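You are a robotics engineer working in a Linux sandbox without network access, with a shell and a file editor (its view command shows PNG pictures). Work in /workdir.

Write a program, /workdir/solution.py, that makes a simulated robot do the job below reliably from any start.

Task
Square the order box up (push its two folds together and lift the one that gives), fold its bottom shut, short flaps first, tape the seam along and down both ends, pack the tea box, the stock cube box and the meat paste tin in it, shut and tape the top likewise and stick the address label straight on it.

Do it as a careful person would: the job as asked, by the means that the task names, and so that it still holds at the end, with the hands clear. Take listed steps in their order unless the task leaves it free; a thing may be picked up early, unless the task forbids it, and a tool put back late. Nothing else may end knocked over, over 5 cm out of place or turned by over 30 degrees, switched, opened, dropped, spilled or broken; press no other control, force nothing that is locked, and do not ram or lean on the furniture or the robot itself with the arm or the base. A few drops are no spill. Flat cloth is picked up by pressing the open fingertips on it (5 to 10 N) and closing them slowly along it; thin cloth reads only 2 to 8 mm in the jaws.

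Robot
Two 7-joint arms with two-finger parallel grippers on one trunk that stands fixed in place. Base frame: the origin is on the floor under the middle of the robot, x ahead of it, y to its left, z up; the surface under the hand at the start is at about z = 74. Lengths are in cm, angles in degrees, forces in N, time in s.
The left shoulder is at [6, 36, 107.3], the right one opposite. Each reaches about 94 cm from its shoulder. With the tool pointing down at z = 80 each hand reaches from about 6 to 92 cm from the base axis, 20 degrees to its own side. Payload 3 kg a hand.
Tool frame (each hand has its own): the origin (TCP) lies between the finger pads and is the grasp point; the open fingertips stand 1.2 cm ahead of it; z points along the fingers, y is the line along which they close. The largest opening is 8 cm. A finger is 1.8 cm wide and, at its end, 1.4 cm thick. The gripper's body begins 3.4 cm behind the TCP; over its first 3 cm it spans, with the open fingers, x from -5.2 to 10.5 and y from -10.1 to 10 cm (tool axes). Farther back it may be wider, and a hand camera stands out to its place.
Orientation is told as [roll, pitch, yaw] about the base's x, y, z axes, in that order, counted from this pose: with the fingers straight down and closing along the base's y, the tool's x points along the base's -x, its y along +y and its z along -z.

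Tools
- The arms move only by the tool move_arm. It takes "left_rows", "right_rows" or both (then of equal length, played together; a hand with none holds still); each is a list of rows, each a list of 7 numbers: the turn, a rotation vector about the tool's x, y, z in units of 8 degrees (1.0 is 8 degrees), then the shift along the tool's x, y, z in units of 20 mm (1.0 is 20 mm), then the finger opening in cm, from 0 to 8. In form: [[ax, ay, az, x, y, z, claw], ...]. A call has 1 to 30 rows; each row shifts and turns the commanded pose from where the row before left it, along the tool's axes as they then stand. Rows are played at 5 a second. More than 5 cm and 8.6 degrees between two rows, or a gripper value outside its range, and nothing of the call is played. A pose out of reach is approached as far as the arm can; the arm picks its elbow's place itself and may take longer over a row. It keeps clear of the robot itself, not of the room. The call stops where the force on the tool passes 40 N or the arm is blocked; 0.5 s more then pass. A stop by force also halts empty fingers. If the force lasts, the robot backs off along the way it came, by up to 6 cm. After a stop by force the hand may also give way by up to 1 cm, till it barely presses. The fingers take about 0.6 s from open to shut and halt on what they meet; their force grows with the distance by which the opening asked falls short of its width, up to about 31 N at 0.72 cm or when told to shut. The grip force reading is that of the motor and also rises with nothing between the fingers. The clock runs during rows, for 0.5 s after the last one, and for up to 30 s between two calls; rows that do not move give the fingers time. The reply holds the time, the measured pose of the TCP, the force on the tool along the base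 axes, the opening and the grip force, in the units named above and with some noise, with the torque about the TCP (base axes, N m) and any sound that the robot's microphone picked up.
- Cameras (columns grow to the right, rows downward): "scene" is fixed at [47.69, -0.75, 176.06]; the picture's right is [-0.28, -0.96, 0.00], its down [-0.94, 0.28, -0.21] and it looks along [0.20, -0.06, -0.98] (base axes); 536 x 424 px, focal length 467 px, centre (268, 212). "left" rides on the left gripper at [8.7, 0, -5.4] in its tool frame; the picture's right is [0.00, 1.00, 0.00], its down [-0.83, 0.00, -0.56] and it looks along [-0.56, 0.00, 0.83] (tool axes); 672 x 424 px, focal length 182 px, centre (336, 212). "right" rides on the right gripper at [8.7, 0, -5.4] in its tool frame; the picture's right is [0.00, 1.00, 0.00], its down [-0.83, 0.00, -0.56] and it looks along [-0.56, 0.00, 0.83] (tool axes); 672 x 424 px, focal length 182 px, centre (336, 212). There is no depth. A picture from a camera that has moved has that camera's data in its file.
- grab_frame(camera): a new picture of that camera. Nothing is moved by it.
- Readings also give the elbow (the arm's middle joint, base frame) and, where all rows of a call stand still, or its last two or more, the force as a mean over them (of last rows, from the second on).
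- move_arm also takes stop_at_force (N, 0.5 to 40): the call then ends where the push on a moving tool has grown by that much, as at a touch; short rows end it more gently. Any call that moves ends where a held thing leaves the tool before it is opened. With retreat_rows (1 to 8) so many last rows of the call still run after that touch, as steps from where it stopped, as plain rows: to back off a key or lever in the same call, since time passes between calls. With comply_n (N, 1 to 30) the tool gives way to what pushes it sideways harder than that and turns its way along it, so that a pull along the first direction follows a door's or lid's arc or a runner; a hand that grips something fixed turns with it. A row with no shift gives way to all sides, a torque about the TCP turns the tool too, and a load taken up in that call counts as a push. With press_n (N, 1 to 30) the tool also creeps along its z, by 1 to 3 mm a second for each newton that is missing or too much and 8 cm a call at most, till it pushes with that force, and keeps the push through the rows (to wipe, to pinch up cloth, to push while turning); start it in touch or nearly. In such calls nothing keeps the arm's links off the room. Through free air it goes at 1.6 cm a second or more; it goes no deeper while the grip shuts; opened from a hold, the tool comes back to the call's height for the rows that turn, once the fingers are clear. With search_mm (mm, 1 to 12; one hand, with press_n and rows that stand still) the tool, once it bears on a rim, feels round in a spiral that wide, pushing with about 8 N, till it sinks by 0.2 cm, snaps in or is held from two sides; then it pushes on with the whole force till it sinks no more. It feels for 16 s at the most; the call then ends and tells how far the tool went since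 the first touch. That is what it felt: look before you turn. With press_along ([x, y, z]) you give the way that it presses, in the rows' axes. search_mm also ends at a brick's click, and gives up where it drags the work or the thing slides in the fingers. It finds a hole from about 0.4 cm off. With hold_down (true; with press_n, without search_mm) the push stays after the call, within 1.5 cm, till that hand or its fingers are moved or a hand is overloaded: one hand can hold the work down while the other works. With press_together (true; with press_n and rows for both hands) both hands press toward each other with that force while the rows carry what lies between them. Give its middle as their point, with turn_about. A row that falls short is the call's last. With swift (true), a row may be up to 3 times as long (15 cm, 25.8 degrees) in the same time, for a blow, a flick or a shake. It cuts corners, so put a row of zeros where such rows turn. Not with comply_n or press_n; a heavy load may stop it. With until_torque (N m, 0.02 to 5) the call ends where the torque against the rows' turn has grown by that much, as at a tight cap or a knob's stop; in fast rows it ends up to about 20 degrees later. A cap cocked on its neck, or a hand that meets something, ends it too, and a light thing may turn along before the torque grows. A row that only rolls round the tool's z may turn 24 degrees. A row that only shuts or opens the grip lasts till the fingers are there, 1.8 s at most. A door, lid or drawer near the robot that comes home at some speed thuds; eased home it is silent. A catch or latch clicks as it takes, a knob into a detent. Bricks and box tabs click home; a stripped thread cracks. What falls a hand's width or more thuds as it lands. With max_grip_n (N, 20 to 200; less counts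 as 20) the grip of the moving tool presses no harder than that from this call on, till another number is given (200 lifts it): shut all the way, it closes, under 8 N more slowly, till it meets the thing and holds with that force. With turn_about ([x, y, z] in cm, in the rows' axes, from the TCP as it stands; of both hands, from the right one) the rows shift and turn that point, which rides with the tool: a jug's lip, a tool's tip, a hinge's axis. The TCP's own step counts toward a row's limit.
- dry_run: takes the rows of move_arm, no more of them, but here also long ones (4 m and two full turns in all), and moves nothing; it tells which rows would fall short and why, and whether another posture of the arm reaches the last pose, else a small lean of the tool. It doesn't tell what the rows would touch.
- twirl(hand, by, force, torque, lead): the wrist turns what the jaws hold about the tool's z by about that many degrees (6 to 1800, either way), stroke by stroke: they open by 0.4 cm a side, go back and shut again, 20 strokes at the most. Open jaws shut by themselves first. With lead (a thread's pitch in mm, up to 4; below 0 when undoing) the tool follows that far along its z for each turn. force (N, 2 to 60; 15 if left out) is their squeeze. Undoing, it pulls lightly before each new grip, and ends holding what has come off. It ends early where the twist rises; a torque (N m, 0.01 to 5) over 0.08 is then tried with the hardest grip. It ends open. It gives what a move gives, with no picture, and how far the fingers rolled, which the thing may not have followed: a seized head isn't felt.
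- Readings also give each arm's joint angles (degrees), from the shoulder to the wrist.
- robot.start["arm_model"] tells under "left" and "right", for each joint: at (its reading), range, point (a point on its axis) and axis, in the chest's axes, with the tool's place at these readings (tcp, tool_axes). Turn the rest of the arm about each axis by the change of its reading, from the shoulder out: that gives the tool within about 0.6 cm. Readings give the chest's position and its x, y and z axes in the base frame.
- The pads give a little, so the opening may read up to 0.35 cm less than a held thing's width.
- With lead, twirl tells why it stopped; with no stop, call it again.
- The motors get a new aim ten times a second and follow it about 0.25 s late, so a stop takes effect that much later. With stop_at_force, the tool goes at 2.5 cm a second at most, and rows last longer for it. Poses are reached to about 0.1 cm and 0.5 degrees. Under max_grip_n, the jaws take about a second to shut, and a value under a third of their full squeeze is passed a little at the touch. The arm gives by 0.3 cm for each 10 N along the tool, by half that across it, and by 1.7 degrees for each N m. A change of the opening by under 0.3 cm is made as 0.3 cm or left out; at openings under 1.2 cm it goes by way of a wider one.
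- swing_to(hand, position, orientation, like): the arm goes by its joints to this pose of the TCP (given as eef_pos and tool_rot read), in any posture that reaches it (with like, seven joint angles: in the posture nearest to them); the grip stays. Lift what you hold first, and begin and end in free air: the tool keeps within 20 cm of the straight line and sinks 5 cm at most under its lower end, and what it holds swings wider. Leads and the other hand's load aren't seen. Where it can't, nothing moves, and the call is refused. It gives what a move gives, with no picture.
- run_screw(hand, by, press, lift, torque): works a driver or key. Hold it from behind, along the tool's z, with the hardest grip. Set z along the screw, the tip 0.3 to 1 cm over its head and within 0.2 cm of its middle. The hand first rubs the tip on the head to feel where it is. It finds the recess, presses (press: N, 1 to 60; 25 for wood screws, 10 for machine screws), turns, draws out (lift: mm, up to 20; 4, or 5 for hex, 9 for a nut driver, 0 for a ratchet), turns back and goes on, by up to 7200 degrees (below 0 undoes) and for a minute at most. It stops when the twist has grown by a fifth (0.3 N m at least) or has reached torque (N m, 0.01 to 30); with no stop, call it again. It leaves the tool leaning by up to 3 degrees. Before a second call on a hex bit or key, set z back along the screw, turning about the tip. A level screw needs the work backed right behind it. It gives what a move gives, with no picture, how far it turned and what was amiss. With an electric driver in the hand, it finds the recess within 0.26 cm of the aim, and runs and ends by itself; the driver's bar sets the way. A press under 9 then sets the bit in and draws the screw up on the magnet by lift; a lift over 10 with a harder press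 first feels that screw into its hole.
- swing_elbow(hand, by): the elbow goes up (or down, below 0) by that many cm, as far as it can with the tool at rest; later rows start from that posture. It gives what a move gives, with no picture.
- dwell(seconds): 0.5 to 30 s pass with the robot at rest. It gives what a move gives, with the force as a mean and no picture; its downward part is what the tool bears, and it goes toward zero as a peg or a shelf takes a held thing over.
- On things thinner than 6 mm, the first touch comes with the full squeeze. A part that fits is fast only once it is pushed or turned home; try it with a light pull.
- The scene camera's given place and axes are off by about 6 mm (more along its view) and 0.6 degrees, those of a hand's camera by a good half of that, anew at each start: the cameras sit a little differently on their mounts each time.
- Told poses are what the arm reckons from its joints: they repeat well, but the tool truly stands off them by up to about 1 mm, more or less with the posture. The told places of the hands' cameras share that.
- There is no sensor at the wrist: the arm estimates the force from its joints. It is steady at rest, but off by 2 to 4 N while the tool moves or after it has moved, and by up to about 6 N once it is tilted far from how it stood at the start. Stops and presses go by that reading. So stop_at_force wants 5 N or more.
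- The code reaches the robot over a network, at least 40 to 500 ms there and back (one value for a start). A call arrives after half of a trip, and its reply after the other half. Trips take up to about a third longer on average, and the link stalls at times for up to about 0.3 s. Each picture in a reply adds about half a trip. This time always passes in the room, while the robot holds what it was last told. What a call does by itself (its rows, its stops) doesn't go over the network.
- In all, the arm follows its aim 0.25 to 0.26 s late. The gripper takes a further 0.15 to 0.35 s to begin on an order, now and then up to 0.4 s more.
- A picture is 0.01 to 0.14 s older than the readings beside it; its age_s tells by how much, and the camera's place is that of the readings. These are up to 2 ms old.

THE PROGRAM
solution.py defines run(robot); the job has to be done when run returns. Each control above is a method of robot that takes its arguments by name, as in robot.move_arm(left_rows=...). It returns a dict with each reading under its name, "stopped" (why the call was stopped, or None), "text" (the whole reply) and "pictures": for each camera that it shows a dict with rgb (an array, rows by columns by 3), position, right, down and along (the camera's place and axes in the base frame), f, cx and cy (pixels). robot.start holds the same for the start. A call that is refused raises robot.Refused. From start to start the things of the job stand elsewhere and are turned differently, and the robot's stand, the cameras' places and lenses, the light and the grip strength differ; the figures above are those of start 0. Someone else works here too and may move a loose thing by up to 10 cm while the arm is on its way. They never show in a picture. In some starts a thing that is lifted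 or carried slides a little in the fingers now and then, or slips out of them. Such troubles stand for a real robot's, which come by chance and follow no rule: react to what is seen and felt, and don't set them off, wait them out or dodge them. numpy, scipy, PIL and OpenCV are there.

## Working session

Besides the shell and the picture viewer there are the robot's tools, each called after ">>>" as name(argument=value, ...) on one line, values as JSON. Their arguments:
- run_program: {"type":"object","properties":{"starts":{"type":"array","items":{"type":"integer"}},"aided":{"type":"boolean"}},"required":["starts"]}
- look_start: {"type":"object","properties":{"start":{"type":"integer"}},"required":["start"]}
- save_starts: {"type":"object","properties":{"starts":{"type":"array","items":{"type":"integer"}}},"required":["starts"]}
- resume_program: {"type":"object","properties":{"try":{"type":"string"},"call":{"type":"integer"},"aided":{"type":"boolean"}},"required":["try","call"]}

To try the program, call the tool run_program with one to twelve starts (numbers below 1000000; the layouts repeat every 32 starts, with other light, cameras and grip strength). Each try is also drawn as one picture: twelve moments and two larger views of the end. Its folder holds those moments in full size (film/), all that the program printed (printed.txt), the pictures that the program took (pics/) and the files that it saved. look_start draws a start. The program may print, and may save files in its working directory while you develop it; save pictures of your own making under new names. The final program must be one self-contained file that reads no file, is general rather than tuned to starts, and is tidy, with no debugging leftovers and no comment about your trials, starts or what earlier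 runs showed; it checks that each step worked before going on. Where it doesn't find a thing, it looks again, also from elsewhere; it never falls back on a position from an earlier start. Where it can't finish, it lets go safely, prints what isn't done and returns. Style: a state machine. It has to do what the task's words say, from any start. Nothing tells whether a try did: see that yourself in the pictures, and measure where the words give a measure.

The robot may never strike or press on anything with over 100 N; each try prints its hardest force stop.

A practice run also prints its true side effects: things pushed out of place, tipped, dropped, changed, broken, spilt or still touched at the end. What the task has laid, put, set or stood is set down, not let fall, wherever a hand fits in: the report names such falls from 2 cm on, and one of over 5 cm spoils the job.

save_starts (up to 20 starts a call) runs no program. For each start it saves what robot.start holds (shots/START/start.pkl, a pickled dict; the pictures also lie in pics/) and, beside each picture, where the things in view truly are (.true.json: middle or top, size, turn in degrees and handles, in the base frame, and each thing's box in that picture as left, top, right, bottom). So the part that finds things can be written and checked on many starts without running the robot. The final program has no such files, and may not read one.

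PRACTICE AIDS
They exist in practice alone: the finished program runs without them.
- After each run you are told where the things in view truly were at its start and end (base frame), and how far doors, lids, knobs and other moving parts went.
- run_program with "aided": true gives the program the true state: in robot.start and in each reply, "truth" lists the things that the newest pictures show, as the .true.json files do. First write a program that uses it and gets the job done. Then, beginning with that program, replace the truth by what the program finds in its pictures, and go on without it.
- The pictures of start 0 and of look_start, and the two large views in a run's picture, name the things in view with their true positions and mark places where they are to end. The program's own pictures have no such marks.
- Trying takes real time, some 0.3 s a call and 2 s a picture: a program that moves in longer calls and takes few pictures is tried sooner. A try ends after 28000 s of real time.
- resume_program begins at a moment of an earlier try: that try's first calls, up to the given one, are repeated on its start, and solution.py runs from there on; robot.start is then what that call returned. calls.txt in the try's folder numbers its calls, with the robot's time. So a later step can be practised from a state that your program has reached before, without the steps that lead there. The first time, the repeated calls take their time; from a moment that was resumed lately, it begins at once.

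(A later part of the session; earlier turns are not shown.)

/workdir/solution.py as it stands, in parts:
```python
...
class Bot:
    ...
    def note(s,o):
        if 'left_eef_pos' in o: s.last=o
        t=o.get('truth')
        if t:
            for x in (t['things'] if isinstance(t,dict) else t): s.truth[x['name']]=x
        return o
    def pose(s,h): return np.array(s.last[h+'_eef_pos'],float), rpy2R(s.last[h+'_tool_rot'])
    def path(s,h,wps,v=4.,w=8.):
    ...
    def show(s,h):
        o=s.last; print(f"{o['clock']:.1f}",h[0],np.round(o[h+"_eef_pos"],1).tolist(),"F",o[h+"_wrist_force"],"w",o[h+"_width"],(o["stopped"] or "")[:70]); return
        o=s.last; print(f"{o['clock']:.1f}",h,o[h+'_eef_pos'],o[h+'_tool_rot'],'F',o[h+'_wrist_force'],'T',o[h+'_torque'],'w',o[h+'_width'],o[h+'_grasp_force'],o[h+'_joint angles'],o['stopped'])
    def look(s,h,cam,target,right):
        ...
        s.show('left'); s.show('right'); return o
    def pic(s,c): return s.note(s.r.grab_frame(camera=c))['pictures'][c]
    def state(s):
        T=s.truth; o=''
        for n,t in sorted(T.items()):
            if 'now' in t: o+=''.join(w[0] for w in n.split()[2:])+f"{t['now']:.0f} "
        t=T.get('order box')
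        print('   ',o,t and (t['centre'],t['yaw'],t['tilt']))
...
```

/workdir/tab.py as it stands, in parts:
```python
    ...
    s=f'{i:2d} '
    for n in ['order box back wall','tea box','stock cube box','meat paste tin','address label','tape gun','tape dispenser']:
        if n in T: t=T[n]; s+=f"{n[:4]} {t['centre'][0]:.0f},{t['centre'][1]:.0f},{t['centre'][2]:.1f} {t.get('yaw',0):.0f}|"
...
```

View /workdir/v/a.png

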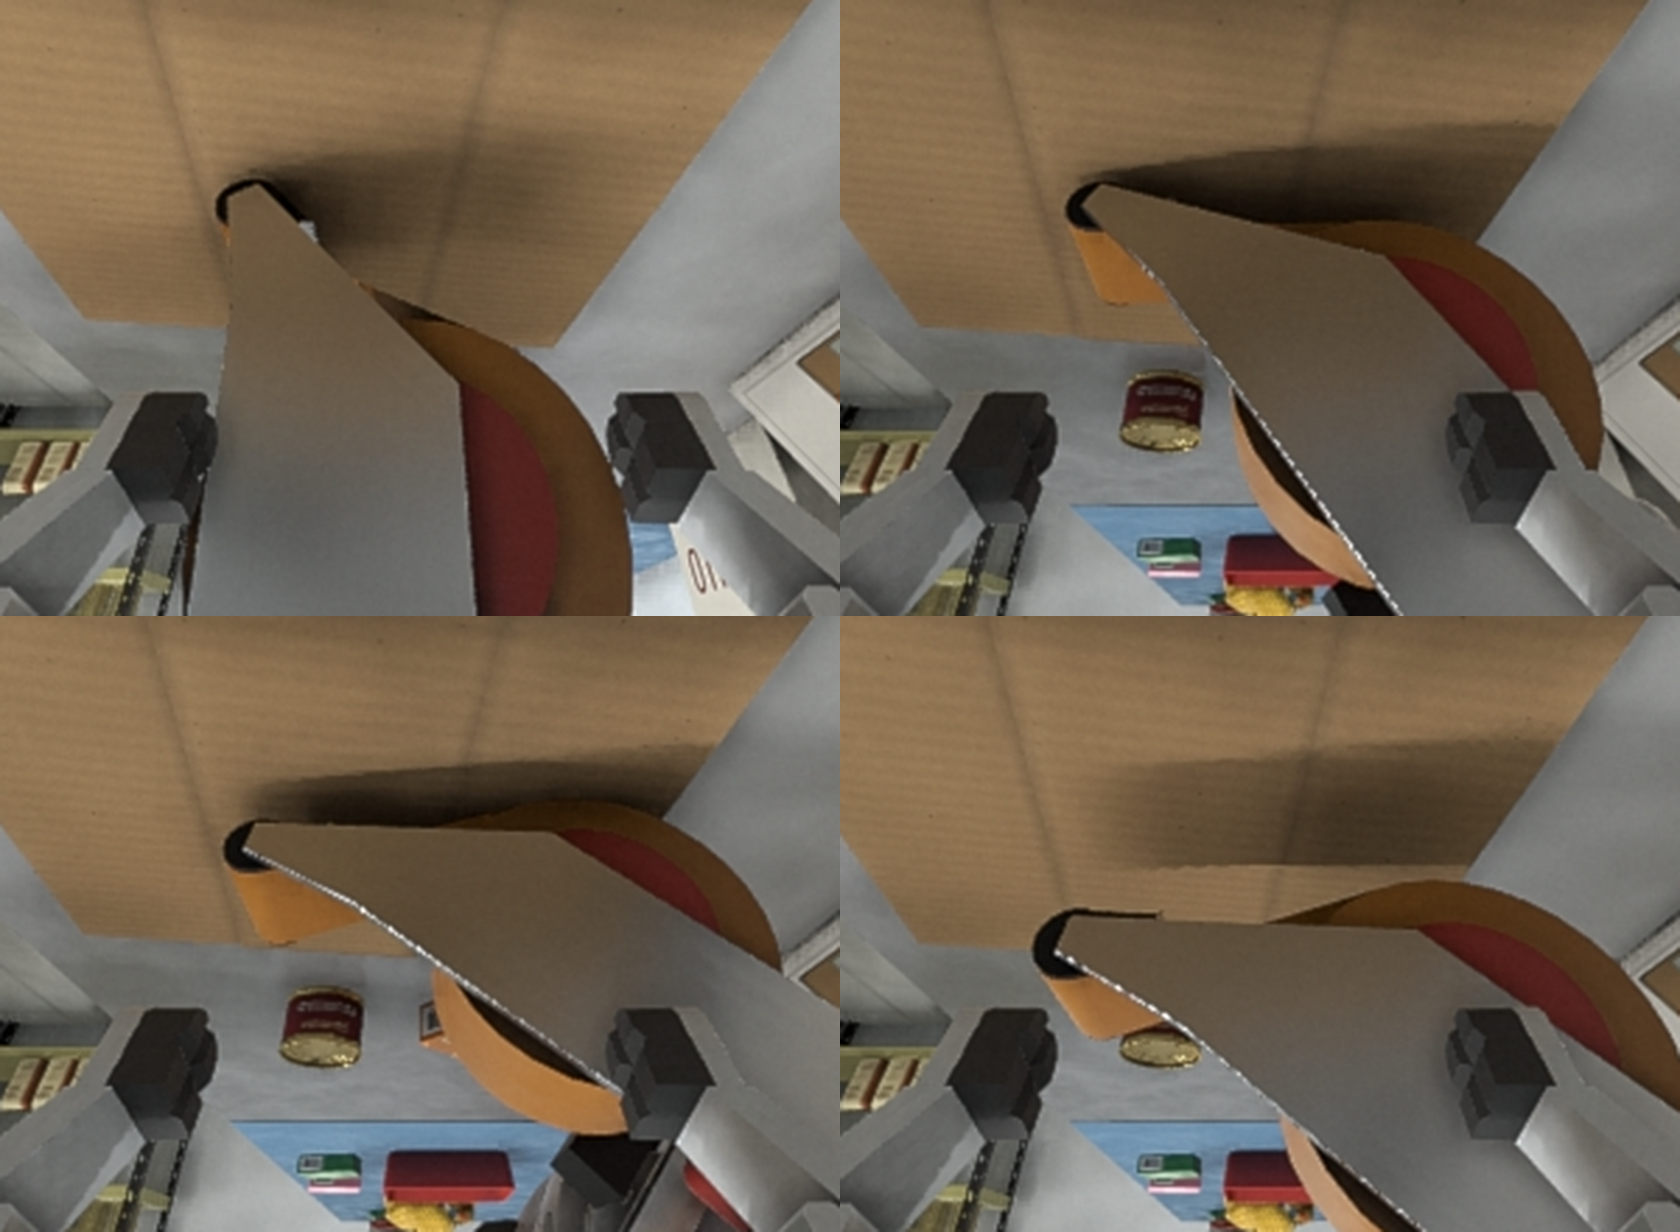

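```bash
cd /workdir; cat > lib1.py <<'E'
import numpy as np, time
from scipy.spatial.transform import Rotation as Rot
X,Y,Z=np.eye(3)
R0=np.diag([-1.,1.,-1.])
HANDS=('left','right')
def rpy2R(rpy): return Rot.from_euler('xyz',rpy,degrees=True).as_matrix()@R0
def unit(v): v=np.array(v,float); return v/np.linalg.norm(v)
def rot(axis,deg): return Rot.from_rotvec(unit(axis)*np.radians(deg)).as_matrix()
def sind(a): return np.sin(np.radians(a))
def cosd(a): return np.cos(np.radians(a))
def head(a): return np.array([cosd(a),sind(a),0])
def frame(z,x=None,y=None):
    z=unit(z)
    if y is not None:
        y=np.array(y,float); y=unit(y-z*(y@z)); x=np.cross(y,z)
    else:
        x=np.array(x,float); x=unit(x-z*(x@z)); y=np.cross(z,x)
    return np.column_stack([x,y,z])
def at(point,R,tool): return (np.array(point,float)-R@np.array(tool,float),R)
def look(cam,target,right):
    al=unit(np.array(target,float)-cam); r=np.array(right,float); r=unit(r-al*(r@al)); d=np.cross(al,r)
    Ct=np.column_stack([[0,1,0],[-0.8273,0,-0.5617],[-0.5617,0,0.8273]])
    u,_,vt=np.linalg.svd(np.column_stack([r,d,al])@Ct.T); R=u@vt
    return at(cam,R,[8.7,0,-5.4])
class Bot:
    def __init__(s,robot):
        s.r=robot; s.last=robot.start; s.claw={h:min(8,robot.start[h+'_width']) for h in HANDS}
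        s.truth={}; s.note(robot.start); s.cmd={h:s.pose(h) for h in HANDS}; s.quiet=False
    def note(s,o):
        if 'left_eef_pos' in o: s.last=o
        for x in o.get('truth') or []: s.truth[x['name']]=x
        return o
    def pose(s,h): return np.array(s.last[h+'_eef_pos'],float), rpy2R(s.last[h+'_tool_rot'])
    def force(s,h): return np.array(s.last[h+'_wrist_force'])
    def steps(s,h,wps,v,w):
        p,R=s.cmd[h]; out=[]
        for q,Q in wps:
            n=max(1,int(np.ceil(max(np.linalg.norm(q-p)/v,np.degrees(Rot.from_matrix(R.T@Q).magnitude())/w)-1e-6)))
            out.append(n); p,R=q,Q
        return out
    def move(s,left=None,right=None,v=4.,w=8.,claw=None,**kw):
        W={h:[(np.array(p,float),R) for p,R in x] for h,x in (('left',left),('right',right)) if x}
        k=max(len(x) for x in W.values())
        W={h:x+[x[-1]]*(k-len(x)) for h,x in W.items()}
        N=np.max([s.steps(h,x,v,w) for h,x in W.items()],0); P={}
        for h,x in W.items():
            if claw is not None: s.claw[h]=claw[h] if isinstance(claw,dict) else claw
            p,R=s.cmd[h]; P[h]=[]
            for (q,Q),n in zip(x,N):
                rv=Rot.from_matrix(R.T@Q).as_rotvec()
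                P[h]+=[(p+(q-p)*i/n,R@Rot.from_rotvec(rv*i/n).as_matrix()) for i in range(1,n+1)]; p,R=q,Q
        for i in range(0,sum(N),30):
            rows={}
            for h in W:
                p,R=s.cmd[h]; rows[h+'_rows']=r=[]
                for q,Q in P[h][i:i+30]:
                    r.append([float(x) for x in [*np.degrees(Rot.from_matrix(R.T@Q).as_rotvec())/8,*(R.T@(q-p)/2),s.claw[h]]]); p,R=q,Q
                s.cmd[h]=(p,R)
            o=s.note(s.r.move_arm(**rows,**kw))
            if o['stopped'] or 'press_n' in kw:
                for h in W: s.cmd[h]=s.pose(h)
            extra=[l for l in o['text'].split('\n') if not l.startswith(('left','right','chest','clock','stopped'))]
            if extra: print('   >>',' | '.join(extra)[:300])
            if o['stopped']: break
        if not s.quiet: s.show(*W)
        return o
    def go(s,h,wps,**kw): return s.move(**{h:wps},**kw)
    def by(s,h,d,**kw): return s.go(h,[(s.cmd[h][0]+d,s.cmd[h][1])],**kw)
    def grip(s,h,w,n=1,**kw): return s.go(h,[s.cmd[h]]*n,claw=w,**kw)
    def show(s,*H):
        o=s.last; t=f"{o['clock']:.0f}"
        for h in H:
            e=s.pose(h)[0]-s.cmd[h][0]
            t+=f" {h[0]}{np.round(o[h+'_eef_pos'],1).tolist()} F{np.round(o[h+'_wrist_force']).astype(int).tolist()} w{o[h+'_width']:.1f}".replace(', ',',')
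            if np.linalg.norm(e)>.3: t+=f' ERR{np.round(e,1)}'
        print(t,(o['stopped'] or '')[:90])
    def joints(s,*H):
        for h in H or HANDS: print('   q',h[0],np.round(s.last[h+'_joint angles']).astype(int).tolist())
    def pic(s,c): return s.note(s.r.grab_frame(camera=c))['pictures'][c]
    def state(s):
        T=s.truth; o=''
        for n,t in sorted(T.items()):
            if 'now' in t and abs(t['now'])>1.5 and n not in('order box back wall','order box right wall'): o+=''.join(w[0] for w in n.split()[2:])+f"{t['now']:.0f} "
        t=T.get('order box')
        print('   ',o,t and (t['centre'],t['yaw'],t['tilt']))
E
cat lib1.py > solution.py; cat >> solution.py <<'E'
def run(robot):
    b=Bot(robot)
    t=b.truth['order box']; u=head(t['yaw']+90); v=np.cross(Z,u)
    c=np.array(t['centre']); c[2]=74
    A=c+12*v; B=c-12*v+.35*Z
    RL=frame(-Z,x=v); RR=rot(u,10)@frame(-Z,y=v); tipR=[0,-3.5,1.2]
    def corner(th,B,push=0): return at(B+17*(-cosd(th)*v+sind(th)*Z)-(.35*sind(th)-push+.1)*v-.55*Z,RR,tipR)
    pl=A+1.4*v+1.4*Z; pr=corner(2,B,-.6)[0]
    b.move([(pl+15*Z,RL),(pl,RL)],[(pr+15*Z,RR),(pr,RR)],claw={'left':4,'right':7})
    b.pic('scene')
    b.by('left',-.5*v,v=.3)
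    b.by('right',2*v,v=.3,stop_at_force=8); b.state()
    B=B+v*((b.cmd['right'][0]-corner(2,B)[0])@v); print('B',B-(c-12*v))
    b.go('right',[corner(2,B,.6)],v=.2); b.show('left'); b.state()
    for a0,a1,pu in [(2,6,.6),(6,12,.6),(12,25,.4),(25,45,.2)]:
        b.go('right',[corner(th,B,pu) for th in np.linspace(a0,a1,8)[1:]]); b.state()
    pl=b.cmd['left'][0]
    ths=np.linspace(45,74,12)[1:]
    b.move([(pl+v*max(0,4.3-5.3/np.tan(np.radians(th))),RL) for th in ths],[corner(th,B,.1) for th in ths]); b.state()
    b.pic('scene'); b.pic('right')
    b.go('right',[b.cmd['right']]*8,press_n=6); b.state()
    b.go('left',[(b.cmd['left'][0]+3*v,RL),(b.cmd['left'][0]+14*v+20*Z,RL)]); b.state()
    d=b.cmd['right'][0]-corner(74,B)[0]; print('d',d)
    def arc(a0,a1,dz=0,**kw):
        b.go('right',[(corner(th,B)[0]+d+dz*Z,RR) for th in np.linspace(a0,a1,10)[1:]],**kw); b.state()
    arc(74,90,-.1); arc(90,105,-.1); arc(105,120,-.1); b.pic('scene'); arc(120,90,1.); b.by('right',5*Z); b.state()
    b.note(robot.dwell(seconds=5)); b.state(); b.pic('scene')
E
```

```text
(no output)
```

>>> run_program(starts=[0], aided=true)

```text
start 0: the program ran to its end; ended at 40 s after 22 calls; force stops 1, the hardest at 40 N; side effects: none; picture: runs/011_start0/film.png
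truly, at the start (base frame, cm): order box middle [66.7, -2.1, 74.2], turned -97.0 degrees; tea box middle [49.4, 14.7, 76.0], turned -91.0 degrees; order box inside top [62.3, -1.6, 82.8], turned -97.0 degrees; stock cube box middle [72.5, -39.1, 75.4], turned 44.0 degrees; meat paste tin middle [61.5, -39.3, 75.9], turned 168.0 degrees; address label middle [55.6, 28.2, 81.5], turned -74.0 degrees; label feeder middle [58.1, 28.9, 77.7], turned -74.0 degrees; order box left bottom flap middle [58.2, 2.5, 74.9], turned to 0.0 degrees (shut 90.0, open 0.0); order box back bottom flap middle [55.2, -17.8, 75.2], turned to 0.0 degrees (shut 90.0, open 0.0); order box back wall middle [64.5, -19.0, 75.2], turned to 178.0 degrees (shut 90.0, open 0.0); order box left wall middle [67.1, 1.3, 74.9], turned to 2.0 degrees (shut 90.0, open 0.0); order box front bottom flap middle [57.4, -0.9, 74.2], turned to 0.0 degrees (shut 90.0, open 0.0); order box back top flap middle [73.8, -20.2, 75.2], turned to 0.0 degrees (shut 90.0, open 0.0); order box left top flap middle [76.0, 0.2, 74.9], turned to 0.0 degrees (shut 90.0, open 0.0); order box front top flap middle [76.0, -3.4, 74.2], turned to 0.0 degrees (shut 90.0, open 0.0)
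truly, at the end (base frame, cm): order box middle [67.1, -0.4, 74.2], turned -97.0 degrees; tea box middle [49.4, 14.7, 76.0], turned -91.0 degrees; order box inside top [62.7, 0.2, 82.9], turned -97.0 degrees; stock cube box middle [72.5, -39.1, 75.4], turned 44.0 degrees; meat paste tin middle [61.5, -39.3, 75.9], turned 168.0 degrees; address label middle [55.6, 28.2, 81.5], turned -74.0 degrees; order box back wall middle [65.0, -17.2, 75.2], turned to 178.0 degrees (shut 90.0, open 0.0); label feeder middle [58.1, 28.9, 77.7], turned -74.0 degrees; order box back top flap middle [74.3, -18.4, 75.1], turned to 0.3 degrees (shut 90.0, open 0.0); order box back bottom flap middle [55.7, -16.1, 75.1], turned to 0.3 degrees (shut 90.0, open 0.0); order box front top flap middle [76.4, -1.5, 74.2], turned to -0.0 degrees (shut 90.0, open 0.0); order box front bottom flap middle [57.8, 0.8, 74.2], turned to -0.0 degrees (shut 90.0, open 0.0); order box left wall middle [67.5, 3.1, 74.9], turned to 2.0 degrees (shut 90.0, open 0.0); order box left top flap middle [76.5, 2.0, 74.8], turned to 0.3 degrees (shut 90.0, open 0.0); order box left bottom flap middle [58.6, 4.2, 74.8], turned to 0.3 degrees (shut 90.0, open 0.0); tea case middle [101.5, 27.0, 80.5], turned -86.0 degrees
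truly, parts that move: order box left bottom flap turns from 90 (shut) to 0 (open) degrees: 0 at the start, 0 to 0.3 on the way, 0.3 at the end; order box back bottom flap turns from 90 (shut) to 0 (open) degrees: 0 at the start, 0 to 0.3 on the way, 0.3 at the end; order box back wall turns from 90 (shut) to 0 (open) degrees: 178 at the start, 177.9 to 178 on the way, 178 at the end; order box left wall turns from 90 (shut) to 0 (open) degrees: 2 at the start, 2 to 2.1 on the way, 2 at the end; order box front bottom flap turns from 90 (shut) to 0 (open) degrees: 0 at the start, 0 to 0 on the way, -0 at the end; order box back top flap turns from 90 (shut) to 0 (open) degrees: 0 at the start, 0 to 0.3 on the way, 0.3 at the end; order box left top flap turns from 90 (shut) to 0 (open) degrees: 0 at the start, 0 to 0.3 on the way, 0.3 at the end; order box front top flap turns from 90 (shut) to 0 (open) degrees: 0 at the start, 0 to 0 on the way, -0 at the end
4 l[68.4,11.2,75.5] F[-1,-1,0] w4.0 r[63.4,-28.4,76.3] F[0,0,1] w7.0 
5 l[68.3,10.7,75.4] F[-2,0,0] w4.0 
7 r[63.7,-27.3,76.2] F[1,-1,0] w7.0 stopped in row 7 (right hand): the force on the tool changed by as much as was asked; the 
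    lw2  ([66.8, -1.7, 74.2], -97.0, 0)
B [0.0634288  0.51658611 0.35      ]
9 r[63.7,-27.0,76.2] F[0,-7,2] w7.1 ERR[-0.  -0.3  0.1] 
9 l[68.4,11.2,75.4] F[-1,4,1] w4.0 ERR[0.1 0.5 0. ] 
    lw2  ([66.8, -1.5, 74.2], -97.0, 0)
11 r[63.6,-26.9,77.4] F[2,-7,-2] w7.1 ERR[-0.  -0.3 -0. ] 
    lw2  ([66.8, -1.5, 74.5], -97.0, 2)
13 r[63.6,-26.7,79.1] F[0,-10,-1] w7.1 ERR[-0.1 -0.3 -0. ] 
    lw2  ([66.8, -1.4, 75.0], -97.0, 4)
15 r[63.8,-26.0,82.9] F[0,-13,0] w7.2 ERR[ 0.  -0.6  0.1] 
    lw2  ([66.9, -1.1, 76.1], -97.0, 9)
17 r[64.3,-23.8,88.0] F[-2,-32,7] w7.5 ERR[ 0.1 -1.5  0.4] 
    lw2  ([67.1, 0.0, 77.6], -97.0, 17)
   >> stops so far: 1, the hardest at 40 N
18 l[68.7,12.6,75.4] F[1,0,0] w4.0 r[64.5,-22.8,89.3] F[1,0,0] w8.0 stopped in row 4 (right hand): the force on the tool passed its limit at 40 N (the reading
    lw2  ([67.1, -0.3, 74.7], -97.0, 2)
   >> stops so far: 1, the hardest at 40 N
21 r[64.6,-22.7,88.1] F[1,0,1] w7.0 
    lw2  ([67.1, -0.4, 74.2], -97.0, 0)
   >> stops so far: 1, the hardest at 40 N
23 l[70.3,26.6,95.2] F[1,0,0] w4.0 
    lw2  ([67.1, -0.4, 74.2], -97.0, 0)
d [-0.52141588 -7.34624673 -3.84098676]
   >> stops so far: 1, the hardest at 40 N
25 r[65.1,-18.1,88.7] F[1,0,0] w7.0 
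    lw2  ([67.1, -0.4, 74.2], -97.0, 0)
   >> stops so far: 1, the hardest at 40 N
28 r[65.6,-13.7,88.0] F[0,-1,1] w7.0 
    lw2  ([67.1, -0.4, 74.2], -97.0, 0)
   >> stops so far: 1, the hardest at 40 N
30 r[66.1,-9.6,86.3] F[1,-1,1] w7.0 
    lw2  ([67.1, -0.4, 74.2], -97.0, 0)
   >> stops so far: 1, the hardest at 40 N
33 r[65.1,-18.1,89.8] F[2,2,0] w7.0 
    lw2  ([67.1, -0.4, 74.2], -97.0, 0)
   >> stops so far: 1, the hardest at 40 N
34 r[65.0,-18.2,94.8] F[1,1,1] w7.0 
    lw2  ([67.1, -0.4, 74.2], -97.0, 0)
    lw2  ([67.1, -0.4, 74.2], -97.0, 0)
```

```bash
cd /workdir; sed -i "s/'clock','stopped'))/'clock','stop'))/" lib1.py; cat lib1.py > solution.py; cat >> solution.py <<'E'
def run(robot):
    b=Bot(robot); b.quiet=True
    b.pic('scene')
    def rep(s):
        t=b.truth['order box']; print('  ',s,b.truth['order box left wall']['now'],t['centre'][2],'F',b.force('left')[1:],b.force('right')[1:])
    first=True
    for tl,zl,tr,zr in [(0,.2,0,.2),(12,.35,0,.2),(12,.35,12,.9),(12,.15,12,.2),(12,.5,-10,.3),(12,.35,12,.4)]:
        t=b.truth['order box']; u=head(t['yaw']+90); v=np.cross(Z,u)
        c=np.array(t['centre']); c[2]=74
        A=c+12*v; C=c-29*v
        RL=rot(u,-tl)@frame(-Z,x=v); RR=rot(u,tr)@frame(-Z,x=-v)
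        tip=[-.9,0,1.2]
        L=lambda d,z=0: at(A+d*v+(zl+z)*Z,RL,tip); Rr=lambda d,z=0: at(C-d*v+(zr+z)*Z,RR,tip)
        print(tl,zl,tr,zr)
        if first: b.move([L(.8,12)],[Rr(.8,12)],claw=4); first=False
        b.move([L(.8,2),L(.8)],[Rr(.8,2),Rr(.8)],v=1.5)
        b.move([L(-.3)],[Rr(-.3)],v=.2); rep('push')
        b.move([L(-.5)],[Rr(-.5)],v=.1); rep('push')
        for z in (.5,1.5,3):
            b.move([L(-.5)],[Rr(-.5,z)],v=.2); rep('lift')
        b.move([L(-.5),L(.8),L(.8,2)],[Rr(-.5),Rr(.8),Rr(.8,2)],v=.5); rep('back')
E
```

```text
(no output)
```

>>> run_program(starts=[2], aided=true)

```text
start 2: the program ran to its end; ended at 79 s after 44 calls; force stops 0; side effects: none; picture: runs/012_start2/film.png
truly, at the start (base frame, cm): order box middle [66.0, 3.9, 74.2], turned -78.0 degrees; tea box middle [62.3, 26.2, 76.0], turned -25.0 degrees; order box inside top [61.6, 3.0, 82.8], turned -78.0 degrees; stock cube box middle [71.2, -34.9, 75.4], turned -179.0 degrees; meat paste tin middle [55.9, -30.9, 75.9], turned -151.0 degrees; address label middle [80.3, 27.4, 81.5], turned -104.0 degrees; order box left wall middle [65.3, 7.3, 74.9], turned to 2.0 degrees (shut 90.0, open 0.0); order box left bottom flap middle [56.5, 5.5, 74.9], turned to 0.0 degrees (shut 90.0, open 0.0); order box left top flap middle [74.1, 9.1, 74.9], turned to 0.0 degrees (shut 90.0, open 0.0); order box back bottom flap middle [60.2, -14.7, 75.2], turned to 0.0 degrees (shut 90.0, open 0.0); order box right bottom flap middle [61.3, -18.0, 74.5], turned to -0.0 degrees (shut 90.0, open 0.0); label feeder middle [82.8, 26.7, 77.7], turned -104.0 degrees; order box back wall middle [69.4, -12.8, 75.2], turned to 178.0 degrees (shut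 90.0, open 0.0); order box front bottom flap middle [56.8, 2.0, 74.2], turned to 0.0 degrees (shut 90.0, open 0.0); order box right wall middle [70.1, -16.2, 74.5], turned to 2.0 degrees (shut 90.0, open 0.0); order box front top flap middle [75.2, 5.7, 74.2], turned to 0.0 degrees (shut 90.0, open 0.0)
truly, at the end (base frame, cm): order box middle [65.9, 4.5, 74.2], turned -78.0 degrees; tea box middle [62.3, 26.2, 76.0], turned -25.0 degrees; order box inside top [61.5, 3.5, 82.8], turned -78.0 degrees; stock cube box middle [71.2, -34.9, 75.4], turned -179.0 degrees; meat paste tin middle [55.9, -30.9, 75.9], turned -151.0 degrees; address label middle [80.3, 27.4, 81.5], turned -104.0 degrees; order box left wall middle [65.2, 7.9, 74.9], turned to 2.0 degrees (shut 90.0, open 0.0); order box right wall middle [70.2, -15.6, 74.5], turned to 2.0 degrees (shut 90.0, open 0.0); order box left bottom flap middle [56.4, 6.0, 74.9], turned to 0.0 degrees (shut 90.0, open 0.0); order box left top flap middle [74.0, 9.8, 74.9], turned to 0.0 degrees (shut 90.0, open 0.0); order box right bottom flap middle [61.4, -17.4, 74.5], turned to -0.0 degrees (shut 90.0, open 0.0); order box right top flap middle [78.9, -13.7, 74.5], turned to -0.0 degrees (shut 90.0, open 0.0); order box back wall middle [69.4, -12.1, 75.2], turned to 178.0 degrees (shut 90.0, open 0.0); order box back bottom flap middle [60.2, -14.1, 75.2], turned to 0.0 degrees (shut 90.0, open 0.0); order box back top flap middle [78.6, -10.2, 75.2], turned to 0.0 degrees (shut 90.0, open 0.0); order box front bottom flap middle [56.7, 2.5, 74.2], turned to 0.0 degrees (shut 90.0, open 0.0)
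truly, parts that move: order box left wall turns from 90 (shut) to 0 (open) degrees: 2 at the start, 2 to 2.4 on the way, 2 at the end; order box left bottom flap turns from 90 (shut) to 0 (open) degrees: 0 at the start, 0 to 0 on the way, 0 at the end; order box left top flap turns from 90 (shut) to 0 (open) degrees: 0 at the start, 0 to 0 on the way, 0 at the end; order box back bottom flap turns from 90 (shut) to 0 (open) degrees: 0 at the start, 0 to 0 on the way, 0 at the end; order box right bottom flap turns from 90 (shut) to 0 (open) degrees: -0 at the start, -0 to -0 on the way, -0 at the end; order box back wall turns from 90 (shut) to 0 (open) degrees: 178 at the start, 177.6 to 178 on the way, 178 at the end; order box front bottom flap turns from 90 (shut) to 0 (open) degrees: 0 at the start, 0 to 0 on the way, 0 at the end; order box right wall turns from 90 (shut) to 0 (open) degrees: 2 at the start, 2 to 2.4 on the way, 2 at the end
0 0.2 0 0.2
   push 2.0 74.2 F [6.8 2.7] [-7.9  0.9]
   push 2.0 74.2 F [9.3 3.2] [-11.9   2.6]
   lift 2.0 74.2 F [9.6 3.6] [-11.2   0.1]
   lift 2.0 74.5 F [10.4  3.9] [-9.9 -0.4]
   lift 2.0 75.0 F [9.8 3.4] [-8.7  0. ]
   back 2.0 74.2 F [-0.6  0.3] [-0.4  0.8]
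12 0.35 0 0.2
   push 2.0 74.2 F [5.4 1.8] [-7.4  0.3]
   push 2.0 74.2 F [9.2 2. ] [-11.    0.3]
   lift 2.0 74.2 F [9.6 1.9] [-12.2  -0.8]
   lift 2.1 74.5 F [9.3 1.3] [-10.9  -0.4]
   lift 2.1 74.8 F [8.2 1.1] [-9.4  0.3]
   back 2.0 74.2 F [-0.4 -0.2] [-1.2 -0.9]
12 0.35 12 0.9
   push 2.0 74.2 F [7.1 4.8] [-7.  -0.4]
   push 2.0 74.2 F [10.7  5.5] [-9.8 -0.5]
   lift 2.4 74.3 F [10.8  5.9] [-11.   -2.6]
   lift 2.4 74.6 F [10.2  5.4] [-9.2 -2.1]
   lift 2.4 75.0 F [9.7 4.9] [-7.3 -1. ]
   back 2.0 74.2 F [-0.3  0.2] [-1.2  0.2]
12 0.15 12 0.2
   push 2.0 74.2 F [9.1 8.6] [-6.1  3.3]
   push 2.0 74.2 F [12.1  9.2] [-9.8  3.3]
   lift 2.0 74.2 F [12.1 10.2] [-8.2 -1.6]
   lift 2.0 74.5 F [12.2 10.1] [-7.5 -1.3]
   lift 2.0 75.0 F [11.7  9.2] [-7.   0.1]
   back 2.0 74.2 F [-1.2 -0.5] [-2.  -0.2]
12 0.5 -10 0.3
   push 2.0 74.2 F [7.1 1.3] [-9.4  0. ]
   push 2.0 74.2 F [10.9  1.9] [-11.6  -0.2]
   lift 2.0 74.3 F [10.7  1.8] [-11.5  -1.5]
   lift 2.1 74.6 F [10.5  1.2] [-11.   -1.4]
   lift 2.1 75.0 F [10.4  1.3] [-8.8 -0.6]
   back 2.0 74.2 F [ 0.3 -0.8] [-1.9 -0.3]
12 0.35 12 0.4
   push 2.0 74.2 F [8.6 4.1] [-6.9  1.6]
   push 2.0 74.2 F [12.2  5.1] [-10.2   1.6]
   lift 2.0 74.3 F [12.  5.] [-9.9 -1.6]
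   lift 2.0 74.6 F [11.6  4.8] [-8.5 -1.6]
   lift 2.0 75.0 F [11.1  4.4] [-9.1 -0.6]
   back 2.0 74.2 F [ 0.5 -0.5] [ 0.2 -1. ]
```

```bash
cd /workdir; cat lib1.py > solution.py; cat >> solution.py <<'E'
def run(robot):
    b=Bot(robot); b.quiet=True
    b.pic('scene')
    def rep(s):
        t=b.truth['order box']; a=b.truth['order box left wall']['now']; print('  ',s,a,t['centre'][2],'F',b.force('left')[1:],b.force('right')[1:]); return a
    first=True
    for tl,zl,tr,zr,lift in [(0,.2,0,.2,0),(0,.2,0,.2,1.5),(12,.35,12,.9,0),(12,.35,12,.9,1.5),(12,.5,12,.7,1.5),(0,.35,0,.9,1.5)]:
        t=b.truth['order box']; u=head(t['yaw']+90); v=np.cross(Z,u)
        c=np.array(t['centre']); c[2]=74
        A=c+12*v; C=c-12*v-17*cosd(b.truth['order box left wall']['now'])*v
        RL=rot(u,-tl)@frame(-Z,x=v); RR=rot(u,tr)@frame(-Z,x=-v)
        tip=[-.9,0,1.2]
        L=lambda d,z=0: at(A+d*v+(zl+z)*Z,RL,tip); Rr=lambda d,z=0: at(C-d*v+(zr+z)*Z,RR,tip)
        print(tl,zl,tr,zr,lift)
        if first: b.move([L(.8,12)],[Rr(.8,12)],claw=4); first=False
        b.move([L(.8,2),L(.8)],[Rr(.8,2),Rr(.8)],v=1.5)
        b.move([L(-.4),L(-.4)],[Rr(-.4),Rr(-.4,lift)],v=.2); rep('push')
        for d in (.6,.8,1,1.2,1.4):
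            b.move([L(-d)],[Rr(-d,lift)],v=.1)
            if rep(d)>4 or b.last['stopped']: break
        b.move([L(-.4),L(-.4),L(.8),L(.8,2)],[Rr(-.4,lift),Rr(-.4),Rr(.8),Rr(.8,2)],v=.5); rep('back')
E
```

```text
(no output)
```

>>> run_program(starts=[2], aided=true)

```text
start 2: the program ran to its end; ended at 62 s after 36 calls; force stops 0; side effects: none; picture: runs/013_start2/film.png
truly, at the start (base frame, cm): order box middle [66.0, 3.9, 74.2], turned -78.0 degrees; tea box middle [62.3, 26.2, 76.0], turned -25.0 degrees; order box inside top [61.6, 3.0, 82.8], turned -78.0 degrees; stock cube box middle [71.2, -34.9, 75.4], turned -179.0 degrees; meat paste tin middle [55.9, -30.9, 75.9], turned -151.0 degrees; address label middle [80.3, 27.4, 81.5], turned -104.0 degrees; order box left wall middle [65.3, 7.3, 74.9], turned to 2.0 degrees (shut 90.0, open 0.0); order box left bottom flap middle [56.5, 5.5, 74.9], turned to 0.0 degrees (shut 90.0, open 0.0); order box left top flap middle [74.1, 9.1, 74.9], turned to 0.0 degrees (shut 90.0, open 0.0); order box back bottom flap middle [60.2, -14.7, 75.2], turned to 0.0 degrees (shut 90.0, open 0.0); order box right bottom flap middle [61.3, -18.0, 74.5], turned to -0.0 degrees (shut 90.0, open 0.0); label feeder middle [82.8, 26.7, 77.7], turned -104.0 degrees; order box back wall middle [69.4, -12.8, 75.2], turned to 178.0 degrees (shut 90.0, open 0.0); order box front bottom flap middle [56.8, 2.0, 74.2], turned to 0.0 degrees (shut 90.0, open 0.0); order box right wall middle [70.1, -16.2, 74.5], turned to 2.0 degrees (shut 90.0, open 0.0); order box front top flap middle [75.2, 5.7, 74.2], turned to 0.0 degrees (shut 90.0, open 0.0)
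truly, at the end (base frame, cm): order box middle [66.0, 4.5, 74.2], turned -78.0 degrees; tea box middle [62.3, 26.2, 76.0], turned -25.0 degrees; order box inside top [61.7, 3.6, 82.8], turned -78.0 degrees; stock cube box middle [71.2, -34.9, 75.4], turned -179.0 degrees; meat paste tin middle [55.9, -30.9, 75.9], turned -151.0 degrees; address label middle [80.3, 27.4, 81.5], turned -104.0 degrees; order box left wall middle [65.3, 7.9, 74.9], turned to 2.0 degrees (shut 90.0, open 0.0); order box right wall middle [70.3, -15.6, 74.5], turned to 2.0 degrees (shut 90.0, open 0.0); order box left bottom flap middle [56.5, 6.0, 74.9], turned to 0.0 degrees (shut 90.0, open 0.0); order box left top flap middle [74.1, 9.8, 74.9], turned to 0.0 degrees (shut 90.0, open 0.0); order box back wall middle [69.6, -12.1, 75.2], turned to 178.0 degrees (shut 90.0, open 0.0); order box right bottom flap middle [61.5, -17.4, 74.5], turned to -0.0 degrees (shut 90.0, open 0.0); order box right top flap middle [79.1, -13.7, 74.5], turned to -0.0 degrees (shut 90.0, open 0.0); order box back bottom flap middle [60.4, -14.1, 75.2], turned to 0.0 degrees (shut 90.0, open 0.0); order box back top flap middle [78.8, -10.2, 75.2], turned to 0.0 degrees (shut 90.0, open 0.0); order box front bottom flap middle [56.9, 2.5, 74.2], turned to 0.0 degrees (shut 90.0, open 0.0)
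truly, parts that move: order box left wall turns from 90 (shut) to 0 (open) degrees: 2 at the start, 2 to 7.2 on the way, 2 at the end; order box left bottom flap turns from 90 (shut) to 0 (open) degrees: 0 at the start, 0 to 0 on the way, 0 at the end; order box left top flap turns from 90 (shut) to 0 (open) degrees: 0 at the start, 0 to 0 on the way, 0 at the end; order box back bottom flap turns from 90 (shut) to 0 (open) degrees: 0 at the start, 0 to 0 on the way, 0 at the end; order box right bottom flap turns from 90 (shut) to 0 (open) degrees: -0 at the start, -0 to -0 on the way, -0 at the end; order box back wall turns from 90 (shut) to 0 (open) degrees: 178 at the start, 172.8 to 178 on the way, 178 at the end; order box front bottom flap turns from 90 (shut) to 0 (open) degrees: 0 at the start, 0 to 0 on the way, 0 at the end; order box right wall turns from 90 (shut) to 0 (open) degrees: 2 at the start, 2 to 7.2 on the way, 2 at the end
0 0.2 0 0.2 0
   push 2.0 74.2 F [8.1 2.3] [-10.    0.2]
   0.6 2.0 74.2 F [12.3  2.9] [-13.8   0.9]
   0.8 2.0 74.2 F [15.6  4.4] [-16.9   0.1]
   1 2.1 74.2 F [18.4  4.9] [-20.6   0.4]
   1.2 2.2 74.2 F [22.2  5.6] [-23.8   0.5]
   1.4 2.2 74.2 F [26.1  6.1] [-26.6   0.3]
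   back 2.0 74.2 F [ 0.5 -0.1] [-1.1 -1.4]
0 0.2 0 0.2 1.5
   push 2.0 74.5 F [8.3 1.5] [-8.4 -1.4]
   0.6 2.0 74.6 F [11.3  2. ] [-12.4  -1.3]
   0.8 2.0 74.6 F [14.9  3.6] [-14.8  -0.9]
   1 5.0 74.3 F [18.6  3.8] [-17.5  -0.2]
   back 2.0 74.2 F [-0.6 -0.3] [-2.1  0.2]
12 0.35 12 0.9 0
   push 2.0 74.2 F [7.9 1.2] [-7.9  0.5]
   0.6 2.0 74.2 F [10.7  1.5] [-11.3   0.8]
   0.8 2.0 74.2 F [15.   2.5] [-14.9   0.2]
   1 2.2 74.2 F [18.7  2.8] [-18.4   0.3]
   1.2 2.3 74.2 F [22.   3.3] [-21.9   0.3]
   1.4 2.5 74.2 F [24.5  3.3] [-25.2   0.6]
   back 2.0 74.2 F [-1.1 -1. ] [-0.3 -1.1]
12 0.35 12 0.9 1.5
   push 2.0 74.6 F [7.8 1.3] [-9.3  0.5]
   0.6 7.1 74.2 F [11.7  2.3] [-12.6   0.8]
   back 2.0 74.2 F [-0.6 -1.4] [-1.   0.8]
12 0.5 12 0.7 1.5
   push 2.0 74.5 F [ 8.3 -1.6] [-10.4  -0.9]
   0.6 6.2 74.2 F [12.1 -1.6] [-14.1  -0.4]
   back 2.0 74.2 F [-1.4 -1.4] [-2.1 -1.4]
0 0.35 0 0.9 1.5
   push 2.0 74.6 F [10.6  1. ] [-10.4  -1.5]
   0.6 7.2 74.2 F [14.1  1.5] [-13.7  -0.1]
   back 2.0 74.2 F [-0.4 -0.7] [0.3 0. ]
```

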